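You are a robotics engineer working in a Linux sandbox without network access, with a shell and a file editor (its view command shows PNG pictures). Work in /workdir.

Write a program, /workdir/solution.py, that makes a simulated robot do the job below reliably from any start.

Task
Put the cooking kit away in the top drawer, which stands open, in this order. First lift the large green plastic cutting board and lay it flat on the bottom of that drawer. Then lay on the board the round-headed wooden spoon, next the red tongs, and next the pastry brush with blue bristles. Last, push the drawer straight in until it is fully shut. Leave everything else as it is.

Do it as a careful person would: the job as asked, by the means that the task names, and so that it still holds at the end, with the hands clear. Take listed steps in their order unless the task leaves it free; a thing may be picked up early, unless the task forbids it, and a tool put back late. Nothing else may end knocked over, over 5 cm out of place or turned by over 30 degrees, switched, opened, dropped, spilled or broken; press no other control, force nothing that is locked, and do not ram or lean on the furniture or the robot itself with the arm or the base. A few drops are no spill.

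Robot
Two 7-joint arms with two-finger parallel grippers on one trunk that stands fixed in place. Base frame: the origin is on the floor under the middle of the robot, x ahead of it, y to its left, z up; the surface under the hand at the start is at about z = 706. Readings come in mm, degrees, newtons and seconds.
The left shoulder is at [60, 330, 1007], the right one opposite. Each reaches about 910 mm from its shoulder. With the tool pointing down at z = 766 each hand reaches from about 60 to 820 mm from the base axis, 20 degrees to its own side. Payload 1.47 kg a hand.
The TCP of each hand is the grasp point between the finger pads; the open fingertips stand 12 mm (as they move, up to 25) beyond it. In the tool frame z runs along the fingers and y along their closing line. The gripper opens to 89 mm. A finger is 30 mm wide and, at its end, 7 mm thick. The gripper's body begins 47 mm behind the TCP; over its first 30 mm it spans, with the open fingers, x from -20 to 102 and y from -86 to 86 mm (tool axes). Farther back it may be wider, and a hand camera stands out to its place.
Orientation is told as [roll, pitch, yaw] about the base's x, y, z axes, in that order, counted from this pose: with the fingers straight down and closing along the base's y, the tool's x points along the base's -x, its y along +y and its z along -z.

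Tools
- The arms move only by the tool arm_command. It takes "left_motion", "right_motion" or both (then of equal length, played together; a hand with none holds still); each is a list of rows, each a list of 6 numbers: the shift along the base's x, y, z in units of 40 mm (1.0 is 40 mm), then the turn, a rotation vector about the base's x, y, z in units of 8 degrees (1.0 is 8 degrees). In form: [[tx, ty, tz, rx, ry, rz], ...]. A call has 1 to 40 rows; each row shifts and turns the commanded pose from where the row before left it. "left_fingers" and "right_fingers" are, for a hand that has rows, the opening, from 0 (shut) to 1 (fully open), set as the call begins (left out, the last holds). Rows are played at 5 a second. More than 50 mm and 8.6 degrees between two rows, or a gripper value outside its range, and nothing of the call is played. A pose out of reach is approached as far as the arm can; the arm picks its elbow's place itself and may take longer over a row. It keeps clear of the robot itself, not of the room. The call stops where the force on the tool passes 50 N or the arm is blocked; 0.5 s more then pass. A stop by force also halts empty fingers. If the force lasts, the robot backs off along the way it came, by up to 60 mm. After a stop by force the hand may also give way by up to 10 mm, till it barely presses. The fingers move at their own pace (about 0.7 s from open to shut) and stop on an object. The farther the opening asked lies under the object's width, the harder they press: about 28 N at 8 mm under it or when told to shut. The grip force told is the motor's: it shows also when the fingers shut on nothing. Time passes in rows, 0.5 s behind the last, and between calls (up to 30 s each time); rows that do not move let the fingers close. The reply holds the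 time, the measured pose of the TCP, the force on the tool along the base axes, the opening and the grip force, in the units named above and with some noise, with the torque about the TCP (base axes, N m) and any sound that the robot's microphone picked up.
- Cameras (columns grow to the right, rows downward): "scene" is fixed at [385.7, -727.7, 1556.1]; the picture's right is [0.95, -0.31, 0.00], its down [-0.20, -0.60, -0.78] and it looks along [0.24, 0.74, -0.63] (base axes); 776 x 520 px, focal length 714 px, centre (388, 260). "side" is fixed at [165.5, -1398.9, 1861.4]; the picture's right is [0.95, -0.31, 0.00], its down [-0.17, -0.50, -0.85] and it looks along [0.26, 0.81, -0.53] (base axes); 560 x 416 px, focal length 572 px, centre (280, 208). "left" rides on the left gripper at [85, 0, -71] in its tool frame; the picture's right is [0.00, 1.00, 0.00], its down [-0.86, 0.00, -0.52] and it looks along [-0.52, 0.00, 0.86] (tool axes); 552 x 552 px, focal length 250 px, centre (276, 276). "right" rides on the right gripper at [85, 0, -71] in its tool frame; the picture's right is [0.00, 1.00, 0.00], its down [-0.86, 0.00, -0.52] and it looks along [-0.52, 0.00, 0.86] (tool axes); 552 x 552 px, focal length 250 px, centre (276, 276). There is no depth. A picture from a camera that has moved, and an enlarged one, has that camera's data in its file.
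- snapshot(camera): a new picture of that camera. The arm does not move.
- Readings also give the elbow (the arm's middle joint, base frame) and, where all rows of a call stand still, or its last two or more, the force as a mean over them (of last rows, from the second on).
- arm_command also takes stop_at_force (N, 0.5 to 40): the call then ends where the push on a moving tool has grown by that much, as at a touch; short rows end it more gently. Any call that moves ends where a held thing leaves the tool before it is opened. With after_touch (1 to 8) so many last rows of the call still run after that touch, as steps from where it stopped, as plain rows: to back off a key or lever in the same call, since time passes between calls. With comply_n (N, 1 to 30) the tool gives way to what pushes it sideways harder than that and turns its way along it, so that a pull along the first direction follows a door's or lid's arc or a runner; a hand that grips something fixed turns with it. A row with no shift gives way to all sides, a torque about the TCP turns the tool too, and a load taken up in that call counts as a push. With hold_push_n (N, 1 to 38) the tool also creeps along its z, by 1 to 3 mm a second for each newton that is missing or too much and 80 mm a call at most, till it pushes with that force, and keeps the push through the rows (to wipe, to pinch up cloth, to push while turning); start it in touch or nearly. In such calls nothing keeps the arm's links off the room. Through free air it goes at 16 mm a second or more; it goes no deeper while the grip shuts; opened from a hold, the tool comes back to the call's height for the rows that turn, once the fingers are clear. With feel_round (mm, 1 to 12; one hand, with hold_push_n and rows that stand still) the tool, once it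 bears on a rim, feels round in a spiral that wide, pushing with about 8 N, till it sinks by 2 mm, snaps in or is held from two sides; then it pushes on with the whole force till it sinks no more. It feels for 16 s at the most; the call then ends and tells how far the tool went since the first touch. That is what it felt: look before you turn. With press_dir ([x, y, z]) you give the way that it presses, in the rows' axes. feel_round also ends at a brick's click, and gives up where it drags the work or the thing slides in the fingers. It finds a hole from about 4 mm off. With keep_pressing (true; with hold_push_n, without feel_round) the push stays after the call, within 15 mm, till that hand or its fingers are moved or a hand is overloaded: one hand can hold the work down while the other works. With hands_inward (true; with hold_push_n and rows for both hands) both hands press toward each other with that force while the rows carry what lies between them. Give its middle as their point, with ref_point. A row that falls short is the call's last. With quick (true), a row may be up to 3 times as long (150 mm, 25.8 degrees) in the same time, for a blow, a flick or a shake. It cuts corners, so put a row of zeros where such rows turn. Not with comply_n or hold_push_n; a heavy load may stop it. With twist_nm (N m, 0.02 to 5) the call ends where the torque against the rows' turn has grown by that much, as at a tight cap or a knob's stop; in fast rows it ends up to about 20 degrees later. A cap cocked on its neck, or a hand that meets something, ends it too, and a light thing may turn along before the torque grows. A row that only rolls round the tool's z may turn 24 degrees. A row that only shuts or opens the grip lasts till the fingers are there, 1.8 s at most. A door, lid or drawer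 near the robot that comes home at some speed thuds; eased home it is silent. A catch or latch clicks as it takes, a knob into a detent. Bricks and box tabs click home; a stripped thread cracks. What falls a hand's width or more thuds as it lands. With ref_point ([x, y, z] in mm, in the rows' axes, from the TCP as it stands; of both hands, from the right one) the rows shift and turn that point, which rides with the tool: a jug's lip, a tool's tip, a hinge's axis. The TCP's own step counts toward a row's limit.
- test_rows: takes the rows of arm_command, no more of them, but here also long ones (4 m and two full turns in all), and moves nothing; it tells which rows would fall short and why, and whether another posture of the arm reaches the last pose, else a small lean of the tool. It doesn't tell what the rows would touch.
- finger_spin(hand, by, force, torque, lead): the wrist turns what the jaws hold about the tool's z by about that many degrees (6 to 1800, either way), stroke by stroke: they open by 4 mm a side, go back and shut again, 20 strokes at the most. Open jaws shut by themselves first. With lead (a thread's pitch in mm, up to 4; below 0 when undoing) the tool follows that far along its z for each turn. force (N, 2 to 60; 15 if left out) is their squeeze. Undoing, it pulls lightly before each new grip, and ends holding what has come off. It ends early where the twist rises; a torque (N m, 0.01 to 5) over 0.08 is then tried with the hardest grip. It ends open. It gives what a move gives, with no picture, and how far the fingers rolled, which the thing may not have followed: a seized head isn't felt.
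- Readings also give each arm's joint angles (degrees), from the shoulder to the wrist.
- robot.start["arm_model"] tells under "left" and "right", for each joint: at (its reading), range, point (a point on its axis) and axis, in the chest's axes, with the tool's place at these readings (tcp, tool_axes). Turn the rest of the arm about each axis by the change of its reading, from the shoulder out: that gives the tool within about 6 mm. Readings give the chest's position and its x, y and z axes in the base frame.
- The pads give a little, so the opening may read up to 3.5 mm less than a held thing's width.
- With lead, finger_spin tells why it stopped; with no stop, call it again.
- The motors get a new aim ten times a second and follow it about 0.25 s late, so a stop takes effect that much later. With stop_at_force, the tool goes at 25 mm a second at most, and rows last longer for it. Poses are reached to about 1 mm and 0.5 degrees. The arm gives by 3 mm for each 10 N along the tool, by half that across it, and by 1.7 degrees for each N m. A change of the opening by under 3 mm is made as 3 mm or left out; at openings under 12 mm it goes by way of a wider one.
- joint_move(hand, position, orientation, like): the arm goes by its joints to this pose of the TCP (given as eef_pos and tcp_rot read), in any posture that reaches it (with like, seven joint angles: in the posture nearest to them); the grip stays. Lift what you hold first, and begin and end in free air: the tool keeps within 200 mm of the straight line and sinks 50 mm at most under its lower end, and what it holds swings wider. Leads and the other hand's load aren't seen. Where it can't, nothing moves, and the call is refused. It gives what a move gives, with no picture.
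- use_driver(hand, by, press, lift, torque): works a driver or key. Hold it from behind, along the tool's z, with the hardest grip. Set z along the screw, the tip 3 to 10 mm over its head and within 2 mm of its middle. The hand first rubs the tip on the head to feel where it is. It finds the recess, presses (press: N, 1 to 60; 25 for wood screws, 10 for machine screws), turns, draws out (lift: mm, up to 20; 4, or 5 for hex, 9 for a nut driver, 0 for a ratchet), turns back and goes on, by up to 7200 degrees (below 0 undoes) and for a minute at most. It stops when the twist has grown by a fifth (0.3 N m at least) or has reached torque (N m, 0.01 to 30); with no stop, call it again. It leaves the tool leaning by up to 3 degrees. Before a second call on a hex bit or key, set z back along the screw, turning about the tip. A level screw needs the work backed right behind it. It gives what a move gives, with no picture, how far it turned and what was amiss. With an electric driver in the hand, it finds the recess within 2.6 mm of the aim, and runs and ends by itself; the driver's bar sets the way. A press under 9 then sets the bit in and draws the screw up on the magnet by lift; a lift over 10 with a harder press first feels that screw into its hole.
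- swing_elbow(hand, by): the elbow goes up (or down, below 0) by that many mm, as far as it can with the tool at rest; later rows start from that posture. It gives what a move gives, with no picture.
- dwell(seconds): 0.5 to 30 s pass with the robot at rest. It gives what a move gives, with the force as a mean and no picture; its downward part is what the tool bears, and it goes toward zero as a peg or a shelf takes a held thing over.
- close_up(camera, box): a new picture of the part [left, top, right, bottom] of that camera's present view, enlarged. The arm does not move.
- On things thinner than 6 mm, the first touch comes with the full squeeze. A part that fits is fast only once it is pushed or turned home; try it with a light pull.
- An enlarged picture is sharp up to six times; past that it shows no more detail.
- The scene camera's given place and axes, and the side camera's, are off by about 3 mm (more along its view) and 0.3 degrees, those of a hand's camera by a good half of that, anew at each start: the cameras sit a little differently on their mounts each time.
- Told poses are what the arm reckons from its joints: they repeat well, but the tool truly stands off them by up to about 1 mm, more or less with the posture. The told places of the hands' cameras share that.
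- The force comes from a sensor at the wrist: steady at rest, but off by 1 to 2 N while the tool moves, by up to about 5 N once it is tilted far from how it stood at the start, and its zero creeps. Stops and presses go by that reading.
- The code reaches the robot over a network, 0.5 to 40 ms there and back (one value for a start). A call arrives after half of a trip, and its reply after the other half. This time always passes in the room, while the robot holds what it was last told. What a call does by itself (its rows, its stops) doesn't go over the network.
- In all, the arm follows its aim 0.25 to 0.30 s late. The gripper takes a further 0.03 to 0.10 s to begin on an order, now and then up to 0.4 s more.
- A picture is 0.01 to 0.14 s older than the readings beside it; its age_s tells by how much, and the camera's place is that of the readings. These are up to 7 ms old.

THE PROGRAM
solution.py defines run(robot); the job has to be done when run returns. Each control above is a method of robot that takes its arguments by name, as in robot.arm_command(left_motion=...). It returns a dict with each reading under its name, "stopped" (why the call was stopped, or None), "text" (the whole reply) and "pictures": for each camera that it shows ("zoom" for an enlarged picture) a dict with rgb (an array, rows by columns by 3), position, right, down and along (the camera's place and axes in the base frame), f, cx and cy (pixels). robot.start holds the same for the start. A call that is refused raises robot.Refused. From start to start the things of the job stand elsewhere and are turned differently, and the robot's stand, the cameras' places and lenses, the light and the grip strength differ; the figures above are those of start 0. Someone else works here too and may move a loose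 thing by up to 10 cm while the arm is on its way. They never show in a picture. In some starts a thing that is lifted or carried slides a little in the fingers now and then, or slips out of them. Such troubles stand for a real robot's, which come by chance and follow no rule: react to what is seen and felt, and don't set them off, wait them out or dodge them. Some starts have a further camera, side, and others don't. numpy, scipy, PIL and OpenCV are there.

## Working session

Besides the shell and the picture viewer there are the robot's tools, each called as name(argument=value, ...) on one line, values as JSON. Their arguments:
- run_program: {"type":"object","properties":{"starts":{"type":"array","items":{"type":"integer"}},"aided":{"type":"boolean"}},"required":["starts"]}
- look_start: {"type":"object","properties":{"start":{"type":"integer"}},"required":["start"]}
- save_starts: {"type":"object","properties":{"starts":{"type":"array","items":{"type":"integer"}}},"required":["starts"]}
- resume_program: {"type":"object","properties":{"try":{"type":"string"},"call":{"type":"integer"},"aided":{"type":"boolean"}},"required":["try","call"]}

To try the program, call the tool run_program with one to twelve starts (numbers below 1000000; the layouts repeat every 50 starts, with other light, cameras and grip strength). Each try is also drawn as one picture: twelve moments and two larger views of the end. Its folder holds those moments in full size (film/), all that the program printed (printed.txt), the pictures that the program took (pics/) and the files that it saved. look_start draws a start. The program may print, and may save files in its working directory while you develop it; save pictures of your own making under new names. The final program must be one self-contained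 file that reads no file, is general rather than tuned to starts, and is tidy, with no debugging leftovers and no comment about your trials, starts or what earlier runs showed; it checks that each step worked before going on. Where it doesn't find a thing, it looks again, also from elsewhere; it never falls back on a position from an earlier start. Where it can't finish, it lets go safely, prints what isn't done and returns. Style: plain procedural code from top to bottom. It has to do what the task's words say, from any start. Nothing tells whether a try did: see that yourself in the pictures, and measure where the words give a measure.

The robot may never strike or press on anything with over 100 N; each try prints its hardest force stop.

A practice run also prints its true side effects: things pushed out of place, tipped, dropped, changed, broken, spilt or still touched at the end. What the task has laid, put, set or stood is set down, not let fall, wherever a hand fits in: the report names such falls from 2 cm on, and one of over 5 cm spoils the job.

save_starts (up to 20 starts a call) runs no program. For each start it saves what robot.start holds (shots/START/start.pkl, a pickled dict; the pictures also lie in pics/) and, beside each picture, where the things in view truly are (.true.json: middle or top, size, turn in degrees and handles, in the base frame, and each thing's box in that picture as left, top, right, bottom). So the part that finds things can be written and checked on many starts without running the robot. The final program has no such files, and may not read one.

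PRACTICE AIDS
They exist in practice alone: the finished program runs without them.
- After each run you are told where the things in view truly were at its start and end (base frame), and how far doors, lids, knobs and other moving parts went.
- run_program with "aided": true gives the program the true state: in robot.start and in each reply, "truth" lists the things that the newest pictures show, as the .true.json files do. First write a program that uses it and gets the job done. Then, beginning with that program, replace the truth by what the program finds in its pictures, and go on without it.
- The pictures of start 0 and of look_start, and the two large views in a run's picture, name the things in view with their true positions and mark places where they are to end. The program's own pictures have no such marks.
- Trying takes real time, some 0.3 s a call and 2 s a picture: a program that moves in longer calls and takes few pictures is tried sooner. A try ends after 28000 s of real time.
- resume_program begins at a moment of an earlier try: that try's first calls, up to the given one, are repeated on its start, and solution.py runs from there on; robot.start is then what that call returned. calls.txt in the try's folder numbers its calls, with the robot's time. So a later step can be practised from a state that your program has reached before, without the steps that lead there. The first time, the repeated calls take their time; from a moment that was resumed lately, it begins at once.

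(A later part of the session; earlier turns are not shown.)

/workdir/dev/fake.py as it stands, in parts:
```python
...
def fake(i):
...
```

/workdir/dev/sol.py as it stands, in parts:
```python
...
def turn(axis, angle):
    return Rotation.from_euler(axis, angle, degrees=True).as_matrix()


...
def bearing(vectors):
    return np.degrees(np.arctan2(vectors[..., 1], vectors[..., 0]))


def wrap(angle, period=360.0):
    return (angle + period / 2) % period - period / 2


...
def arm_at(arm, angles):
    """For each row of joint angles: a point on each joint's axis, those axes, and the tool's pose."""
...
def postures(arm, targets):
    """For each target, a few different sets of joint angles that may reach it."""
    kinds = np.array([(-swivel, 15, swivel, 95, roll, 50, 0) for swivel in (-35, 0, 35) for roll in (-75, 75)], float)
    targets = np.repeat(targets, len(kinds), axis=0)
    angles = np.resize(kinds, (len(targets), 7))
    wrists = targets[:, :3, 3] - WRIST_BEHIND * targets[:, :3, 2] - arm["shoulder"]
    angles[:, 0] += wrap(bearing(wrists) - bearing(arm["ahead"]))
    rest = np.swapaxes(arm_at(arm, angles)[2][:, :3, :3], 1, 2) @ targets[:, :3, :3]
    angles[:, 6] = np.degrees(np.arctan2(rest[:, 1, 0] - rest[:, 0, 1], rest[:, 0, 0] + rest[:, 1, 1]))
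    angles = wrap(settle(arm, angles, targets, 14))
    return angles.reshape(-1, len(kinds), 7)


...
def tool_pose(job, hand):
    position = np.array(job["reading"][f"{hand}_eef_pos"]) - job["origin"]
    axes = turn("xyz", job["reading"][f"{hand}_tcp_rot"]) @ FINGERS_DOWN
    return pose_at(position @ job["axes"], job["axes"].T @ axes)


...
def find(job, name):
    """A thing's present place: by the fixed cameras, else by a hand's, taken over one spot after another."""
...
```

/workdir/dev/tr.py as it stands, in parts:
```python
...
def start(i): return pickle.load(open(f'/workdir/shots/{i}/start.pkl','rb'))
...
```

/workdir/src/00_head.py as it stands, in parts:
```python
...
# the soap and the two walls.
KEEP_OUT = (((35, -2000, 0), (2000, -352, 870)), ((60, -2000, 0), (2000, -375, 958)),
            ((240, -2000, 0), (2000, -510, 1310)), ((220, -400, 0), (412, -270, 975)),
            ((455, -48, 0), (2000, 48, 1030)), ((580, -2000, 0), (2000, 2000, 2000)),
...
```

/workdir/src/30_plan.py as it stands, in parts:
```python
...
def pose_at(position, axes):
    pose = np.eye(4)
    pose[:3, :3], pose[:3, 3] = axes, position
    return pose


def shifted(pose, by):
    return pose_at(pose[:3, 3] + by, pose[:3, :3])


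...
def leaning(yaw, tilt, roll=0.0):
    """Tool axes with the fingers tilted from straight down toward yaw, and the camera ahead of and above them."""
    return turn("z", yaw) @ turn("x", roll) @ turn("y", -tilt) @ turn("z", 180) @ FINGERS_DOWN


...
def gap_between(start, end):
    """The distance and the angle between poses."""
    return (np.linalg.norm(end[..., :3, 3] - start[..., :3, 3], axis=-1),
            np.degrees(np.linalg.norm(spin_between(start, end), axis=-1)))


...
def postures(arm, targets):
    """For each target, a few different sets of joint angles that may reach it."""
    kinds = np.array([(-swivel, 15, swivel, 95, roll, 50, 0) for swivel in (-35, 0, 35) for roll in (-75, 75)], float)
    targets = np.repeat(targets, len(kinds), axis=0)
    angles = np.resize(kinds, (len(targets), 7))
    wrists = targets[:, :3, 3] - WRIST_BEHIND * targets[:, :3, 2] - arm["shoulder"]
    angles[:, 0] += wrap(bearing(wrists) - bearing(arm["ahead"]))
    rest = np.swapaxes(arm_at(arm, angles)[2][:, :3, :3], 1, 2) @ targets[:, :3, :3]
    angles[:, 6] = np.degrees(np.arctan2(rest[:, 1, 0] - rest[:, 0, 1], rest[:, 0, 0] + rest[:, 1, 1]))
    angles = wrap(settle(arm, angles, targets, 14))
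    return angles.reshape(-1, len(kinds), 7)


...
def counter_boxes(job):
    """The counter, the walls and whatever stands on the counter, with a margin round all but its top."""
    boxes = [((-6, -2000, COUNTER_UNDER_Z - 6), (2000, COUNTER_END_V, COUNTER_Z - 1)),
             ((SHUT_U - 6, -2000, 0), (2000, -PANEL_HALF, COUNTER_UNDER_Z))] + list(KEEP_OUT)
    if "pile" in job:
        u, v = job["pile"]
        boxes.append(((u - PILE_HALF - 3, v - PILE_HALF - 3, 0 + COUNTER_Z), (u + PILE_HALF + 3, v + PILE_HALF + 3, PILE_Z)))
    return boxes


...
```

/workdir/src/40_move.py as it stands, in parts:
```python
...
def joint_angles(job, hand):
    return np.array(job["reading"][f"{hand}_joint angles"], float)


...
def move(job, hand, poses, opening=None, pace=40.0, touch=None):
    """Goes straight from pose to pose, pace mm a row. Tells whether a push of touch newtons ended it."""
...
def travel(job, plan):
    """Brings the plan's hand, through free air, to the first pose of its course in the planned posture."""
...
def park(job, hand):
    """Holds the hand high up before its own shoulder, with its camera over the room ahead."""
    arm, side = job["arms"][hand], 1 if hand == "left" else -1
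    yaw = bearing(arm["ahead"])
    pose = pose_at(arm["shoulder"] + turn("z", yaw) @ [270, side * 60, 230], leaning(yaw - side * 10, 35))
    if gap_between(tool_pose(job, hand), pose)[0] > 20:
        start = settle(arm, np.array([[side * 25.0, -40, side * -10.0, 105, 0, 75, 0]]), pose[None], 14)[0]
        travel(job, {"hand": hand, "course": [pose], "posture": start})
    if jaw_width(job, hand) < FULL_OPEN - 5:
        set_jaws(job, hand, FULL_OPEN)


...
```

View /workdir/v/a.png

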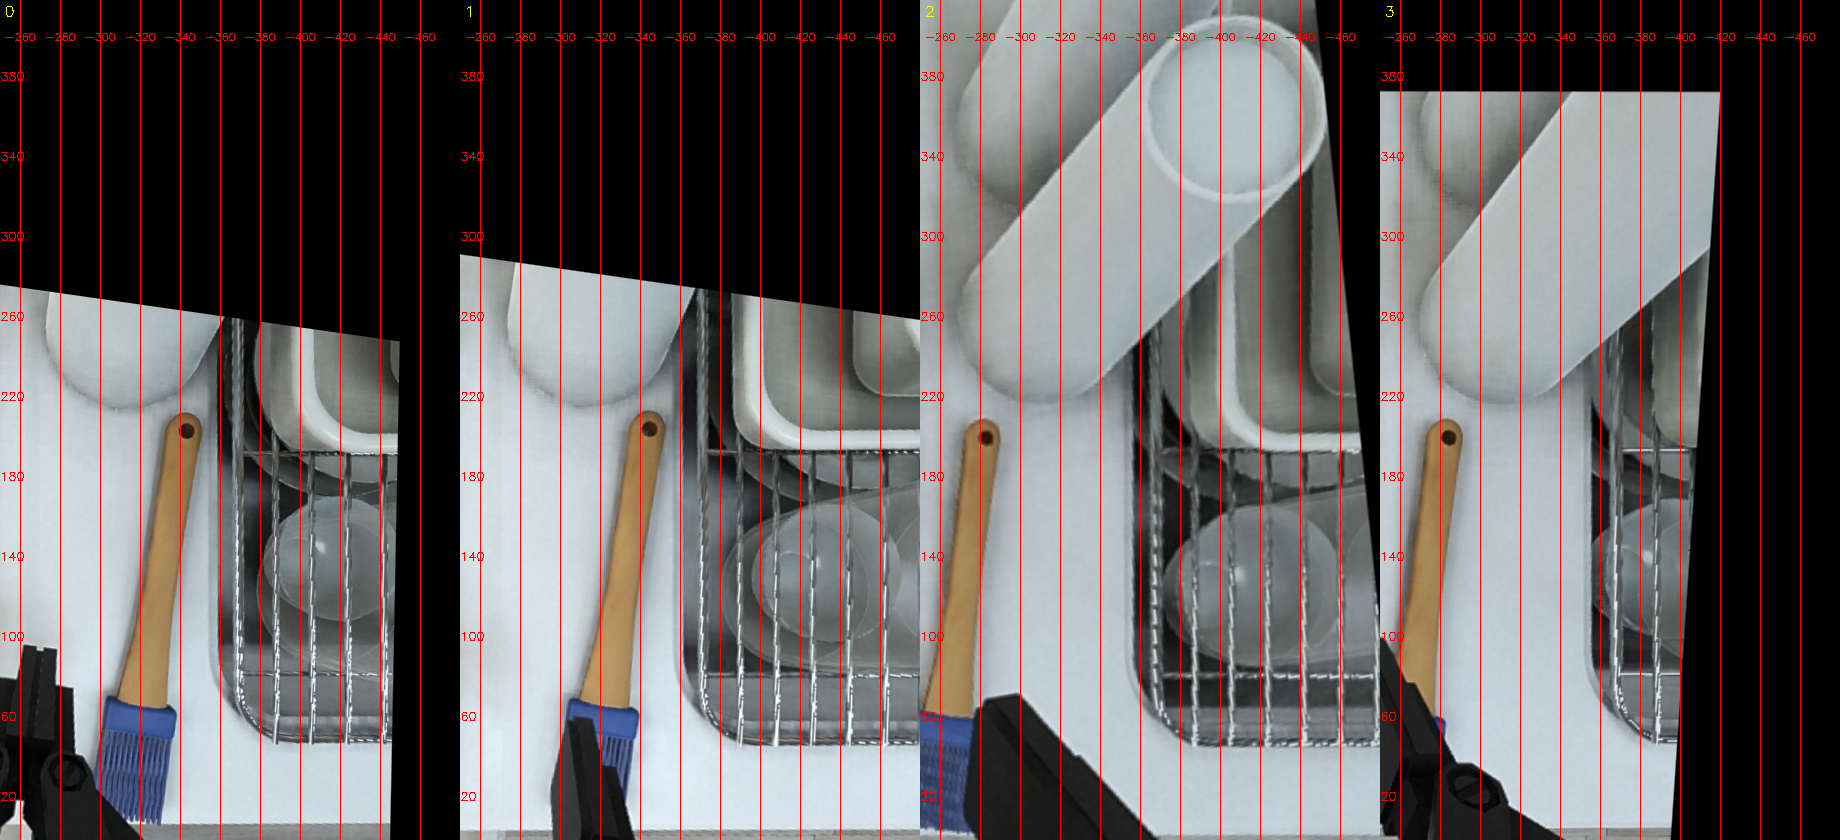

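```bash
cd /workdir; python3 - <<'E'
s=open('/workdir/src/00_head.py').read()
s=s.replace("((35, -2000, 0), (2000, -352, 870)), ((60, -2000, 0), (2000, -375, 958))","((42, -2000, 0), (2000, -365, 862)), ((74, -2000, 0), (2000, -375, 958))").replace("((220, -400, 0), (412, -270, 975))","((212, -400, 0), (416, -266, 975))")
open('/workdir/src/00_head.py','w').write(s)
s=open('/workdir/src/30_plan.py').read()
s=s.replace("""    kinds = np.array([(-swivel, 15, swivel, 95, roll, 50, 0) for swivel in (-35, 0, 35) for roll in (-75, 75)], float)
""","""    kinds = np.array([(-swivel, 15, swivel, 95, *wrist, 0) for swivel in (-40, 0, 40)
                      for wrist in ((-75, 50), (75, 50), (0, -35))], float)
""")
open('/workdir/src/30_plan.py','w').write(s)
E
cat src/*.py > dev/sol.py; cd dev; export OMP_NUM_THREADS=1; (python3 t_plan.py $(seq 0 19) > /tmp/a.txt 2>&1 & python3 t_plan.py $(seq 20 39) > /tmp/b.txt 2>&1; wait); cat /tmp/a.txt /tmp/b.txt | sed 's/np.float64//g; s/array//g' > /tmp/c.txt; grep board /tmp/c.txt | tr -s ' '; grep -n -B3 -E "None|then" /tmp/c.txt | grep -E "None|then|board|850" | cut -c1-90; grep shut /tmp/c.txt | sort | uniq -w 40 | tr -s ' '
```

```text
0 board (('right', -1, 0, -262, 0), 23, ([ 46.9, -6.5, -3.4, 127. , -79.7, 37.5, 12.1])) 1.2
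1 board (('right', -1, 0, -262, 0), 23, ([ 50.3, -0.1, -2.6, 119.9, -77.3, 41. , 12.1])) 1.1
2 board (('right', -1, 0, -262, 0), 23, ([ 50.3, -0.1, -2.6, 119.9, -77.4, 41. , 12.2])) 1.0
3 board (('right', -1, 0, -262, 0), 23, ([ 50.2, -0.1, -2.6, 119.9, -77.4, 41. , 12.2])) 1.1
4 board None 0.4
5 board (('right', -1, 0, -262, 0), 23, ([ 53.4, 6.7, -2.2, 111.9, -74.8, 44.2, 11.4])) 1.0
6 board (('right', -1, 0, -262, 0), 23, ([ 46.9, -6.6, -3.4, 127.1, -79.7, 37.5, 12.1])) 1.2
7 board (('left', 1, 0, -262, 0), 23, ([ 35.1, -7.2, 5.7, 127.7, -79.6, 34.7, 11.5])) 1.2
8 board (('right', -1, 0, -262, 0), 23, ([ 46.9, -6.6, -3.4, 127. , -79.7, 37.6, 12.1])) 1.1
9 board (('right', -1, 0, -262, 0), 23, ([ 46.9, -6.6, -3.4, 127. , -79.7, 37.6, 12.1])) 1.1
10 board (('left', -1, 0, -262, 0), 25, ([ 24.5, -3.8, -1.9, 132.3, 72. , -20.5, 30.8])) 0.7
11 board (('right', -1, 0, -262, 0), 23, ([ 35.7, 15.6, -2. , 99. , -65.1, 68.6, 16.9])) 0.7
12 board (('left', 1, 0, -262, 0), 24, ([ 26.6, 4.3, 24.1, 115.2, -77.4, 44.6, 12.2])) 0.8
13 board (('left', 1, 0, -262, 0), 24, ([ 26.7, 4.2, 24. , 115.1, -77.4, 44.5, 12.2])) 0.9
14 board (('left', 1, 0, -262, 0), 23, ([ 38.7, -8. , -3.2, 128.8, -82.7, 30.8, 10.7])) 1.2
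15 board (('right', -1, 0, -262, 0), 23, ([ 46.9, -6.6, -3.4, 127.1, -79.7, 37.6, 12.1])) 1.2
16 board (('right', -1, 0, -262, 0), 23, ([ 45.4, 6.4, -2.2, 112.6, -77.2, 37.3, 9.6])) 1.1
17 board (('right', -1, 0, -262, 0), 23, ([ 53.4, 6.7, -2.2, 111.8, -74.8, 44.1, 11.4])) 1.1
18 board (('right', -1, 0, -262, 0), 23, ([ 46.9, -6.5, -3.4, 127. , -79.7, 37.5, 12.1])) 1.2
19 board (('right', -1, 0, -262, 0), 23, ([ 46.9, -6.6, -3.4, 127. , -79.7, 37.6, 12.1])) 1.1
20 board (('right', -1, 0, -262, 0), 23, ([ 30. , 9.4, -2.2, 107.3, -67.8, 62.9, 16.8])) 1.1
21 board (('right', -1, 0, -262, 0), 23, ([ 46.9, -6.6, -3.4, 127. , -79.7, 37.6, 12.1])) 1.2
22 board (('right', -1, 0, -262, 0), 23, ([ 41.5, -7.7, -3.6, 128.3, -81.7, 32.9, 11. ])) 1.2
23 board (('right', -1, 0, -262, 0), 23, ([ 35.7, 15.6, -2. , 99. , -65.1, 68.6, 16.9])) 0.7
24 board (('right', -1, 0, -262, 0), 23, ([ 46.9, -6.6, -3.4, 127. , -79.7, 37.6, 12.1])) 1.2
25 board (('left', -1, 0, -262, 0), 25, ([ 24. , -3.8, -1.4, 132.4, 71.7, -20.5, 31.1])) 0.7
26 board (('right', -1, 0, -262, 0), 23, ([ 53.4, 6.7, -2.2, 111.8, -74.8, 44.2, 11.3])) 1.1
27 board (('right', -1, 0, -262, 0), 23, ([ 46.9, -6.6, -3.4, 127. , -79.7, 37.5, 12.1])) 1.2
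28 board (('right', -1, 0, -262, 0), 23, ([ 46.9, -6.6, -3.4, 127. , -79.7, 37.6, 12.1])) 1.1
29 board (('right', -1, 0, -262, 0), 23, ([ 46.9, -6.6, -3.4, 127. , -79.7, 37.6, 12.1])) 1.2
30 board (('right', -1, 0, -262, 0), 23, ([ 30. , 9.4, -2.2, 107.3, -67.8, 62.9, 16.8])) 1.0
31 board (('right', -1, 0, -262, 0), 23, ([ 41.5, -7.7, -3.6, 128.4, -81.8, 32.8, 11.1])) 1.1
32 board (('right', -1, 0, -262, 0), 23, ([ 46.9, -6.6, -3.4, 127. , -79.7, 37.6, 12.1])) 1.2
33 board (('right', -1, 0, -262, 0), 23, ([ 30. , 9.4, -2.2, 107.4, -67.8, 62.9, 16.8])) 1.0
34 board (('left', -1, 0, -262, 0), 23, ([ 18.2, -1.4, 10.5, 128.5, 82. , -24.6, 24.3])) 0.9
35 board (('right', -1, 0, -262, 0), 23, ([ 46.9, -6.6, -3.4, 127. , -79.7, 37.5, 12.1])) 1.2
36 board (('left', -1, 0, -262, 0), 25, ([ 24.1, -3.8, -1.6, 132.4, 71.8, -20.5, 31. ])) 0.7
37 board (('right', -1, 0, -262, 0), 23, ([ 53.4, 6.7, -2.3, 111.9, -74.8, 44.1, 11.4])) 1.0
38 board (('right', -1, 0, -262, 0), 23, ([ 35.7, 15.6, -2. , 99.1, -65.1, 68.6, 17. ])) 0.6
39 board (('right', -1, 0, -262, 0), 23, ([ 53.4, 6.7, -2.2, 111.9, -74.8, 44.2, 11.4])) 1.0
23:4 board None 0.4
68-13 board (('left', 1, 0, -262, 0), 24, ([ 26.7,   4.2,  24. , 115.1, -77.4,  44.5,  12.
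69:    spoon None 0.3
83-16 board (('right', -1, 0, -262, 0), 23, ([ 45.4,   6.4,  -2.2, 112.6, -77.2,  37.3,   
84:    spoon None 0.3
93-18 board (('right', -1, 0, -262, 0), 23, ([ 46.9,  -6.5,  -3.4, 127. , -79.7,  37.5,  1
94:    spoon None 0.3
98-19 board (('right', -1, 0, -262, 0), 23, ([ 46.9,  -6.6,  -3.4, 127. , -79.7,  37.6,  1
99:    spoon None 0.4
113-22 board (('right', -1, 0, -262, 0), 23, ([ 41.5,  -7.7,  -3.6, 128.3, -81.7,  32.9,  
114:    spoon None 0.3
143-28 board (('right', -1, 0, -262, 0), 23, ([ 46.9,  -6.6,  -3.4, 127. , -79.7,  37.6,  
144:    spoon None 1.7
153-30 board (('right', -1, 0, -262, 0), 23, ([ 30. ,   9.4,  -2.2, 107.3, -67.8,  62.9,  
155:    tongs None 0.2
178-35 board (('right', -1, 0, -262, 0), 23, ([ 46.9,  -6.6,  -3.4, 127. , -79.7,  37.5,  
180:    tongs None 0.2
193-38 board (('right', -1, 0, -262, 0), 23, ([ 35.7,  15.6,  -2. ,  99.1, -65.1,  68.6,  
194:    spoon None 0.3
 shut (('left', 0, 0, 0), 10, ([-38. , -46.8, 75.9, 89.9, 45.9, 100.3, 42.3])) 0.3
 shut (('left', 0, 0, 0), 5, ([-17.9, -47.1, 58. , 110.1, 38.8, 97.5, 35.5])) 0.4
 shut (('left', 0, 0, 0), 5, ([-18. , -47.1, 58.1, 110.1, 38.8, 97.5, 35.5])) 0.4
 shut (('left', 0, 0, 0), 7, ([-27.2, -46. , 67.2, 100.9, 42.1, 98.2, 38.9])) 0.4
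 shut (('left', 0, 0, 0), 7, ([-27.3, -46. , 67.2, 100.8, 42.1, 98.3, 38.9])) 0.3
 shut (('left', 60, 0, 0), 18, ([-47.4, -48.5, 82.3, 79.5, 49.5, 102.7, 45.5])) 0.2
 shut (('right', -60, 0, 0), 9, ([75.9, 12.3, 0. , 82.5, -0. , 85.2, 75.9])) 0.3
 shut (('right', 0, 0, 15), 0, ([ 51.9, 4.9, 5.2, 93.2, -15.2, 85.2, 103.8])) 0.5
 shut (('right', 0, 0, 15), 0, ([ 61. , 18.1, -0.1, 75.7, -14.4, 90.3, 106.4])) 0.5
 shut (('right', 0, 0, 15), 0, ([ 69.8, -25.2, 0.6, 125. , -14.3, 75.5, 73.5])) 0.5
 shut (('right', 0, 0, 15), 0, ([ 77.3, 1.1, 5.1, 98.8, -15.3, 78.4, 85.2])) 0.4
 shut (('right', 0, 0, 15), 0, ([ 78.1, -27.7, 0.5, 126.5, -14.7, 78.5, 81.2])) 0.4
 shut (('right', 0, 0, 15), 0, ([ 79.1, -18. , 0.9, 118.5, -14.9, 77.2, 83. ])) 0.4
```

```bash
cd /workdir; cat > dev/shim.py <<'E'


# ---- development shim
np.set_printoptions(precision=1, suppress=True, linewidth=200)
_N={'board':'plastic board','spoon':'wooden spoon','tongs':'tongs','brush':'pastry brush'}
_truth={}
class _Log:
    def __init__(s,r):
        s._r=r; s.start=r.start; s.Refused=r.Refused; s.n=0
        for t in r.start.get('truth',[]): _truth[t['name']]=t
    def __getattr__(s,k):
        f=getattr(s._r,k)
        def g(**a):
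            s.n+=1; r=f(**a)
            if r.get('truth'): 
                for t in r['truth']: _truth[t['name']]=dict(t,n=s.n)
            if 'left_eef_pos' in r and _job.get('arms'):
                h=a.get('hand') or ('left' if 'left_motion' in a else 'right'); j=dict(_job,reading=r); p=tool_pose(j,h)
                print(f"  [{s.n}] {r['clock']:.0f}s {k[:3]} {h[0]}",p[:3,3],f"t{np.degrees(np.arccos(-p[2,2])):.0f} y{bearing(p[:3,2]+0.01*p[:3,0]):.0f}",'F',np.array(r[h+'_force'])@_job['axes'],'w',r[h+'_gripper_width'],'q',np.round(r[h+'_joint angles']).astype(int),('like '+str(np.round(a['like']).astype(int))) if 'like' in a else '',(r['stopped'] or '')[:150], r['text'][r['text'].find('sound'):][:80] if 'sound' in r['text'] else '')
            return r
        return g
_job={}
_set_room=set_room
def set_room(job,o,y):
    global _job; _job=job; _set_room(job,o,y)
    t=_truth.get('top linen unit drawer inside')
    if t and 'panel' in job: print('ROOM err',((o-t['top'])@job['axes'])[:2]-[157,0],round(y-t['yaw']-90,2),job['panel'])
_fit=fit_thing
def fit_thing(pictures,name,*a,**k):
    pl,sh=_fit(pictures,name,*a,**k); t=_truth.get(_N.get(name.split()[-1])); e=''
    if t:
        c=(t['centre']-_job['origin'])@_job['axes']; yaw=t['yaw']-bearing(_job['axes'][:,0])
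        d=(pl[:3]-c)@turn('z',yaw)+([10,14,0] if name=='tongs' else 0)
        e=f"err {d[:2]} {wrap(pl[3]-yaw,180 if name=='board' else 360):.1f} true {c} tilt {t['tilt']} z {t['foot_top_z']} @{t.get('n')}"
    print('      see',name,pl,round(sh,2),e); return pl,sh
_plan=plan_carry
def plan_carry(job,name,*a,**k):
    p=_plan(job,name,*a,**k)
    print('   plan',name,p and (p['hand'],float(p['x']),round(np.degrees(np.arccos(-p['course'][2][2,2]))),str(p['goal']),round(p['total'])));return p
_run=run
def run(robot):
    _run(_Log(robot))
E
cat > mk <<'E'
#!/bin/bash
cd /workdir; cat src/*.py > dev/sol.py
if [ "$1" = final ]; then cp dev/sol.py solution.py; else cat dev/sol.py dev/shim.py $1 > solution.py; fi
python3 -c "import ast;ast.parse(open('/workdir/solution.py').read())"; wc -l solution.py
E
chmod +x mk; ./mk
```

```text
1082 solution.py
```

run_program(starts=[0], aided=true)

```text
start 0: the program crashed; ended at 9 s after 7 calls; force stops 0; side effects: none; picture: runs/010_start0/film.png
truly, at the start (base frame, mm): plastic board middle [870.0, 60.0, 917.0], turned -90.0 degrees; top linen unit drawer inside top [513.0, -49.0, 706.0], turned -90.0 degrees; wooden spoon middle [874.0, -109.0, 858.0], turned 180.0 degrees; tongs middle [825.0, -226.0, 865.0], turned 0.0 degrees; pastry brush middle [777.0, -320.0, 856.0], turned 172.0 degrees; top linen unit drawer middle [445.0, -49.0, 725.0], slid to 450.0 (shut 0.0, open 495.0)
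truly, at the end (base frame, mm): plastic board middle [870.0, 60.0, 917.0], turned -90.0 degrees; top linen unit drawer inside top [513.0, -49.0, 706.0], turned -90.0 degrees; wooden spoon middle [874.0, -109.0, 858.0], turned 180.0 degrees; tongs middle [825.0, -226.0, 865.0], turned 0.0 degrees; pastry brush middle [777.0, -320.0, 856.0], turned 172.0 degrees; top linen unit drawer middle [445.0, -49.0, 725.0], slid to 450.0 (shut 0.0, open 495.0)
truly, parts that move: top linen unit drawer slides from 0 (shut) to 495 (open) mm: 450 at the start, 450 to 450 on the way, 450 at the end
  [1] 3s joi l [ 329.4  389.5 1236.8] t35 y-10 F [-0.4  0.3  0.2] w 88.8 q [-11 -56  -7 126   9  78 -26] like [ 17 -61 -16 126 -11  78  -7]  
  [2] 6s joi r [ 329.4 -390.4 1237.2] t35 y10 F [-0.8  1.7 -0.3] w 88.8 q [ -9 -56  -8 126   8  78 -25] like [-10 -56  -8 126   8  78 -25]  
ROOM err [ 0.1 -0.3] 0.04 -439.0
Done: find the drawer.
      see board [200.8 114.4 912.   90.3] 0.92 err [-5.3  0.8] 0.3 true [200.  109.1 917. ] tilt 1 z [907.0, 926.0] @7
Traceback (most recent call last):
  File "solution.py", line 1082, in run
    _run(_Log(robot))
    ~~~~^^^^^^^^^^^^^
  File "solution.py", line 1029, in run
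    if step(job, *arguments):
       ~~~~^^^^^^^^^^^^^^^^^
  File "solution.py", line 800, in stow_board
    place = find(job, "board")
  File "solution.py", line 716, in find
    if name in survey(job, look(job, job["fixed cameras"])):
               ~~~~~~^^^^^^^^^^^^^^^^^^^^^^^^^^^^^^^^^^^^^^
  File "solution.py", line 705, in survey
    place, share = fit_thing(pictures, name, supports(job, name))
                                             ~~~~~~~~^^^^^^^^^^^
  File "solution.py", line 698, in supports
    return levels + [(PILE_Z, job["pile"] - PILE_HALF, job["pile"] + PILE_HALF)] * ("pile" in job)
                              ~~~^^^^^^^^
KeyError: 'pile'
```

```bash
cd /workdir/dev; cat > t.py <<'E'
from fake import *
job=fake(0);set_room(job,np.zeros(3),0.)
print(job['robot'].start['arm_model']['left'])
for q in ([17,-61,-16,126,-11,78,-7],[-11,-56,-7,126,9,78,-26]):
    P,A,T=arm_at(job['arms']['left'],np.array([q],float));print(T[0],P[0,3])
E
python3 t.py
```

```text
{'at': [63.0, -28.61, -24.54, 120.48, -11.44, 86.04, -137.98], 'range': [[-175.0, 175.0], [-116.0, 118.0], [-175.0, 175.0], [-3.0, 181.0], [-175.0, 175.0], [-95.0, 178.0], [-175.0, 175.0]], 'point': [[60.0, 330.0, 0.0], [60.0, 330.0, 0.0], [-3.7, 455.0, 257.2], [34.8, 427.5, 280.1], [303.1, 207.0, 331.9], [303.1, 207.0, 331.9], [359.4, 156.1, 234.8]], 'axis': [[0.0, 0.0, -1.0], [0.891, 0.4539, 0.0], [0.2173, -0.4266, -0.8779], [0.6451, 0.7378, -0.1988], [-0.7416, 0.6672, 0.07], [0.6688, 0.7435, -0.001], [0.0013, 0.0002, 1.0]], 'slides': [False, False, False, False, False, False, False], 'tcp': [359.2, 156.1, 85.0], 'tool_axes': [[-1.0, -0.0009, 0.0013], [-0.0009, 1.0, -0.0002], [-0.0013, -0.0002, -1.0]]}
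[[   0.8   -0.2    0.6  331.4]
 [  -0.1   -1.    -0.1  389.8]
 [   0.6   -0.    -0.8 1240.1]
 [   0.     0.     0.     1. ]] [-157.5  411.4 1193.1]
[[   0.8   -0.2    0.6  330.5]
 [  -0.1   -1.    -0.1  389.5]
 [   0.6   -0.    -0.8 1239.3]
 [   0.     0.     0.     1. ]] [-151.2  295.3 1214. ]
```

```bash
cd /workdir; python3 - <<'E'
s=open('/workdir/src/30_plan.py').read()
s=s.replace("""    angles[:, 0] += wrap(bearing(wrists) - bearing(arm["ahead"]))
""","""    mirror = arm["axes"][0, 2]
    angles[:, 0] += mirror * wrap(bearing(wrists) - bearing(arm["ahead"]))
""").replace("angles[:, 6] = np.degrees(","angles[:, 6] = mirror * np.degrees(")
open('/workdir/src/30_plan.py','w').write(s)
s=open('/workdir/src/40_move.py').read()
s=s.replace("np.array([[side * 25.0, -40, side * -10.0, 105, 0, 75, 0]])","np.array([[-10.0, -55, -8, 125, 8, 78, -25]])")
open('/workdir/src/40_move.py','w').write(s)
s=open('/workdir/src/50_steps.py').read()
s=s.replace('''    return levels + [(PILE_Z, job["pile"] - PILE_HALF, job["pile"] + PILE_HALF)] * ("pile" in job)
''','''    if "pile" in job:
        levels.append((PILE_Z, job["pile"] - PILE_HALF, job["pile"] + PILE_HALF))
    return levels
''')
open('/workdir/src/50_steps.py','w').write(s)
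E
cat > dev/x1.py <<'E'
def _run(robot):
    job = {"robot": robot, "reading": robot.start, "places": {}}
    set_room(job, np.zeros(3), 0.0)
    park(job,'left')
    arm=job['arms']['right']
    for pose in (pose_at([650,-200,1070],leaning(10,35)),pose_at([620,-100,1070],leaning(0,60)@turn('z',-90)),pose_at([600,-330,1070],leaning(0,70)@turn('z',90))):
        Q=postures(arm,pose[None])[0]
        for q in Q:
            if gap_between(arm_at(arm,q[None])[2][0],pose)[0]>1 or (q<arm['range'][:,0]).any() or (q>arm['range'][:,1]).any(): continue
            try: travel(job,dict(hand='right',course=[pose],posture=q))
            except robot.Refused as e: print(e)
        print()
    for k in range(2):
        q0=joint_angles(job,'right')
        move(job,'right',[shifted(pose,[40,0,-50]),pose]*4)
E
./mk dev/x1.py
```

```text
1100 solution.py
```

run_program(starts=[0], aided=true)

```text
start 0: the program ran to its end; ended at 86 s after 29 calls; force stops 0; side effects: none; picture: runs/011_start0/film.png
truly, at the start (base frame, mm): plastic board middle [870.0, 60.0, 917.0], turned -90.0 degrees; top linen unit drawer inside top [513.0, -49.0, 706.0], turned -90.0 degrees; wooden spoon middle [874.0, -109.0, 858.0], turned 180.0 degrees; tongs middle [825.0, -226.0, 865.0], turned 0.0 degrees; pastry brush middle [777.0, -320.0, 856.0], turned 172.0 degrees; top linen unit drawer middle [445.0, -49.0, 725.0], slid to 450.0 (shut 0.0, open 495.0)
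truly, at the end (base frame, mm): plastic board middle [870.0, 60.0, 917.0], turned -90.0 degrees; top linen unit drawer inside top [513.0, -49.0, 706.0], turned -90.0 degrees; wooden spoon middle [874.0, -109.0, 858.0], turned 180.0 degrees; tongs middle [825.0, -226.0, 865.0], turned 0.0 degrees; pastry brush middle [777.0, -320.0, 856.0], turned 172.0 degrees; top linen unit drawer middle [445.0, -49.0, 725.0], slid to 450.0 (shut 0.0, open 495.0); glass tumbler middle [796.0, -468.0, 901.0], turned -90.0 degrees; glass tumbler middle [802.0, -554.0, 901.0], turned -90.0 degrees; tall white cup middle [936.0, -365.0, 909.0], turned -90.0 degrees; wire draining rack middle [923.0, -520.0, 853.0], turned -90.0 degrees
truly, parts that move: top linen unit drawer slides from 0 (shut) to 495 (open) mm: 450 at the start, 450 to 450 on the way, 450 at the end
.8 -0.7] w 88.8 q [ -9  -2  32 121 -83  20   5] like [-18  -2  41 121 -82  20   5]  
  [13] 24s joi r [ 620.  -100.2 1070. ] t60 y1 F [-1.2  1.9 -0.6] w 88.8 q [ 17  -1   6 121 -83  20   5] like [ 26  -1  -2 121 -83  21   5]  
  [14] 27s joi r [ 619.8 -100.4 1069.6] t60 y1 F [-1.1  1.8 -0.5] w 88.8 q [-66 -31  88 129  18  -2 -71] like [-66 -32  88 129  18  -1 -71]  
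  [15] 30s joi r [ 619.9 -100.  1069.8] t60 y1 F [-1.5  1.9 -0.7] w 88.8 q [  46   14   -4  105  104  -35 -172] like [  48   14   -8  105  105  -35 -173]  
  [16] 34s joi r [ 619.5 -100.1 1070.3] t60 y1 F [-1.2  2.  -0.4] w 88.8 q [  0  -2  24 121 -82  20   4] like [-19  -2  42 121 -82  20   5]  
  [17] 38s joi r [ 620.3 -100.4 1069.4] t60 y1 F [-1.3  1.8 -0.7] w 88.8 q [-67 -36  91 126  48   2 -95] like [-67 -38  91 125  50   2 -96]  
  [18] 40s joi r [ 619.7 -100.  1069.6] t60 y1 F [-1.4  1.9 -0.7] w 88.8 q [   4   18   44  106   92  -46 -168] like [   2   18   46  106   92  -47 -169]  

  [19] 45s joi r [ 599.8 -330.3 1069.8] t70 y-0 F [-1.1  1.9 -0.6] w 88.8 q [  54  -22  -56  131 -146   12 -140] like [  56  -23  -57  132 -144   12 -143]  
  [20] 50s joi r [ 600.1 -329.8 1070. ] t70 y-1 F [-1.6  2.2 -0.3] w 88.8 q [ 88 -29 -68 144  45 -43  34] like [ 91 -32 -69 144  46 -45  30]  
  [21] 51s joi r [ 599.8 -329.6 1069.3] t70 y-1 F [-1.6  2.  -0.3] w 88.8 q [ 52 -12 -45 149  19 -34  69] like [ 54 -12 -46 149  20 -33  67]  
  [22] 55s joi r [ 599.8 -329.7 1070.2] t70 y-1 F [-1.5  2.2 -0.6] w 88.8 q [  32  -14  -33  128 -162    7 -115] like [  33  -14  -34  128 -162    7 -116]  
  [23] 62s joi r [ 600.  -330.1 1070.8] t70 y-1 F [-1.3  2.2 -0.5] w 88.8 q [-34 -14  35 128 161   7 -63] like [-33 -14  34 128 162   7 -64]  
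  [24] 66s joi r [ 600.5 -330.2 1070.3] t70 y-1 F [-1.3  2.2 -0.1] w 88.8 q [  5  -8  -4 150   1 -32  89] like [  0  -8   0 150   0 -32  90]  
  [25] 68s joi r [ 600.1 -329.8 1070. ] t70 y-1 F [-1.5  2.  -0.6] w 88.8 q [-86 -27  68 145 -42 -42 143] like [-91 -33  69 144 -47 -46 151]  
  [26] 73s joi r [ 599.7 -329.7 1070.4] t70 y-1 F [-1.4  2.1 -0.5] w 88.8 q [-56 -24  57 132 142  12 -35] like [-56 -23  57 132 144  12 -37]  
  [27] 77s joi r [ 600.  -329.6 1070.1] t70 y-1 F [-1.4  2.2 -0.6] w 88.8 q [-48 -11  41 150 -16 -33 108] like [-54 -12  46 149 -20 -33 112]  

  [28] 81s arm r [ 599.6 -330.3 1069.9] t70 y-0 F [-1.1  2.3 -0.5] w 88.8 q [-65 -15  54 148 -27 -35 120]   
  [29] 86s arm r [ 600.2 -329.5 1069.7] t70 y-1 F [-1.3  2.5 -0.6] w 88.8 q [-59 -14  50 149 -23 -33 116]
```

```bash
cd /workdir; cat runs/011_start0/printed.txt | cut -c1-200
```

```text
  [1] 3s joi l [ 329.3  389.5 1237.4] t35 y-9 F [-0.4  0.2  0.2] w 88.8 q [ -9 -57  -8 126   8  78 -24] like [-10 -56  -8 126   8  78 -25]  
  [2] 6s joi r [ 649.6 -200.6 1069.5] t35 y10 F [-1.2  1.7 -0.5] w 88.8 q [ 56   1 -43 114  -2  30   4] like [ 63   1 -50 114  -1  31   4]  
  [3] 7s joi r [ 649.4 -200.2 1069.5] t35 y10 F [-1.   1.8 -0.4] w 88.8 q [ 56   1 -43 114  -2  30   4] like [ 66   1 -53 114  -1  31   3]  
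  [4] 9s joi r [ 649.7 -200.5 1070.9] t35 y10 F [-1.2  1.6 -0.3] w 88.8 q [ 56   1 -43 114  -2  30   4] like [ 12   1   0 114  -3  31   5]  
  [5] 11s joi r [ 649.8 -200.1 1069.8] t35 y10 F [-0.9  1.7 -0.4] w 88.8 q [ 56   1 -43 114  -2  30   4] like [  7   1   5 114  -3  31   5]  
  [6] 12s joi r [ 649.8 -200.1 1069.7] t35 y10 F [-0.8  1.8 -0.4] w 88.8 q [ 56   1 -43 114  -2  30   4] like [ 18   1  -5 114  -3  31   5]  
  [7] 14s joi r [ 649.8 -200.2 1069.8] t35 y10 F [-1.1  1.7 -0.7] w 88.8 q [ 34   1 -21 114  -2  30   4] like [ -6   1  18 113  -4  31   5]  
  [8] 16s joi r [ 650.  -200.2 1069.5] t35 y10 F [-1.   1.6 -0.7] w 88.8 q [-33   1  46 114  -5  30   6] like [-40   1  53 113  -5  31   6]  
  [9] 17s joi r [ 650.  -199.9 1070. ] t35 y10 F [-1.   1.5 -0.5] w 88.8 q [-33   1  46 114  -4  30   6] like [-40   1  53 113  -5  31   6]  
  [10] 18s joi r [ 650.  -199.9 1070.1] t35 y10 F [-1.   1.6 -0.4] w 88.8 q [-33   1  46 114  -4  30   6] like [ -6   1  19 113  -4  31   5]  

  [11] 21s joi r [ 619.9 -100.2 1069.7] t60 y1 F [-1.1  1.9 -0.6] w 88.8 q [ 57  -2 -33 121 -84  21   6] like [ 71  -2 -46 121 -84  22   5]  
  [12] 23s joi r [ 619.6  -99.8 1070. ] t60 y1 F [-1.4  1.8 -0.7] w 88.8 q [ -9  -2  32 121 -83  20   5] like [-18  -2  41 121 -82  20   5]  
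  [13] 24s joi r [ 620.  -100.2 1070. ] t60 y1 F [-1.2  1.9 -0.6] w 88.8 q [ 17  -1   6 121 -83  20   5] like [ 26  -1  -2 121 -83  21   5]  
  [14] 27s joi r [ 619.8 -100.4 1069.6] t60 y1 F [-1.1  1.8 -0.5] w 88.8 q [-66 -31  88 129  18  -2 -71] like [-66 -32  88 129  18  -1 -71]  
  [15] 30s joi r [ 619.9 -100.  1069.8] t60 y1 F [-1.5  1.9 -0.7] w 88.8 q [  46   14   -4  105  104  -35 -172] like [  48   14   -8  105  105  -35 -173]  
  [16] 34s joi r [ 619.5 -100.1 1070.3] t60 y1 F [-1.2  2.  -0.4] w 88.8 q [  0  -2  24 121 -82  20   4] like [-19  -2  42 121 -82  20   5]  
  [17] 38s joi r [ 620.3 -100.4 1069.4] t60 y1 F [-1.3  1.8 -0.7] w 88.8 q [-67 -36  91 126  48   2 -95] like [-67 -38  91 125  50   2 -96]  
  [18] 40s joi r [ 619.7 -100.  1069.6] t60 y1 F [-1.4  1.9 -0.7] w 88.8 q [   4   18   44  106   92  -46 -168] like [   2   18   46  106   92  -47 -169]  

  [19] 45s joi r [ 599.8 -330.3 1069.8] t70 y-0 F [-1.1  1.9 -0.6] w 88.8 q [  54  -22  -56  131 -146   12 -140] like [  56  -23  -57  132 -144   12 -143]  
  [20] 50s joi r [ 600.1 -329.8 1070. ] t70 y-1 F [-1.6  2.2 -0.3] w 88.8 q [ 88 -29 -68 144  45 -43  34] like [ 91 -32 -69 144  46 -45  30]  
  [21] 51s joi r [ 599.8 -329.6 1069.3] t70 y-1 F [-1.6  2.  -0.3] w 88.8 q [ 52 -12 -45 149  19 -34  69] like [ 54 -12 -46 149  20 -33  67]  
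  [22] 55s joi r [ 599.8 -329.7 1070.2] t70 y-1 F [-1.5  2.2 -0.6] w 88.8 q [  32  -14  -33  128 -162    7 -115] like [  33  -14  -34  128 -162    7 -116]  
  [23] 62s joi r [ 600.  -330.1 1070.8] t70 y-1 F [-1.3  2.2 -0.5] w 88.8 q [-34 -14  35 128 161   7 -63] like [-33 -14  34 128 162   7 -64]  
  [24] 66s joi r [ 600.5 -330.2 1070.3] t70 y-1 F [-1.3  2.2 -0.1] w 88.8 q [  5  -8  -4 150   1 -32  89] like [  0  -8   0 150   0 -32  90]  
  [25] 68s joi r [ 600.1 -329.8 1070. ] t70 y-1 F [-1.5  2.  -0.6] w 88.8 q [-86 -27  68 145 -42 -42 143] like [-91 -33  69 144 -47 -46 151]  
  [26] 73s joi r [ 599.7 -329.7 1070.4] t70 y-1 F [-1.4  2.1 -0.5] w 88.8 q [-56 -24  57 132 142  12 -35] like [-56 -23  57 132 144  12 -37]  
  [27] 77s joi r [ 600.  -329.6 1070.1] t70 y-1 F [-1.4  2.2 -0.6] w 88.8 q [-48 -11  41 150 -16 -33 108] like [-54 -12  46 149 -20 -33 112]  

  [28] 81s arm r [ 599.6 -330.3 1069.9] t70 y-0 F [-1.1  2.3 -0.5] w 88.8 q [-65 -15  54 148 -27 -35 120]   
  [29] 86s arm r [ 600.2 -329.5 1069.7] t70 y-1 F [-1.3  2.5 -0.6] w 88.8 q [-59 -14  50 149 -23 -33 116]   
```

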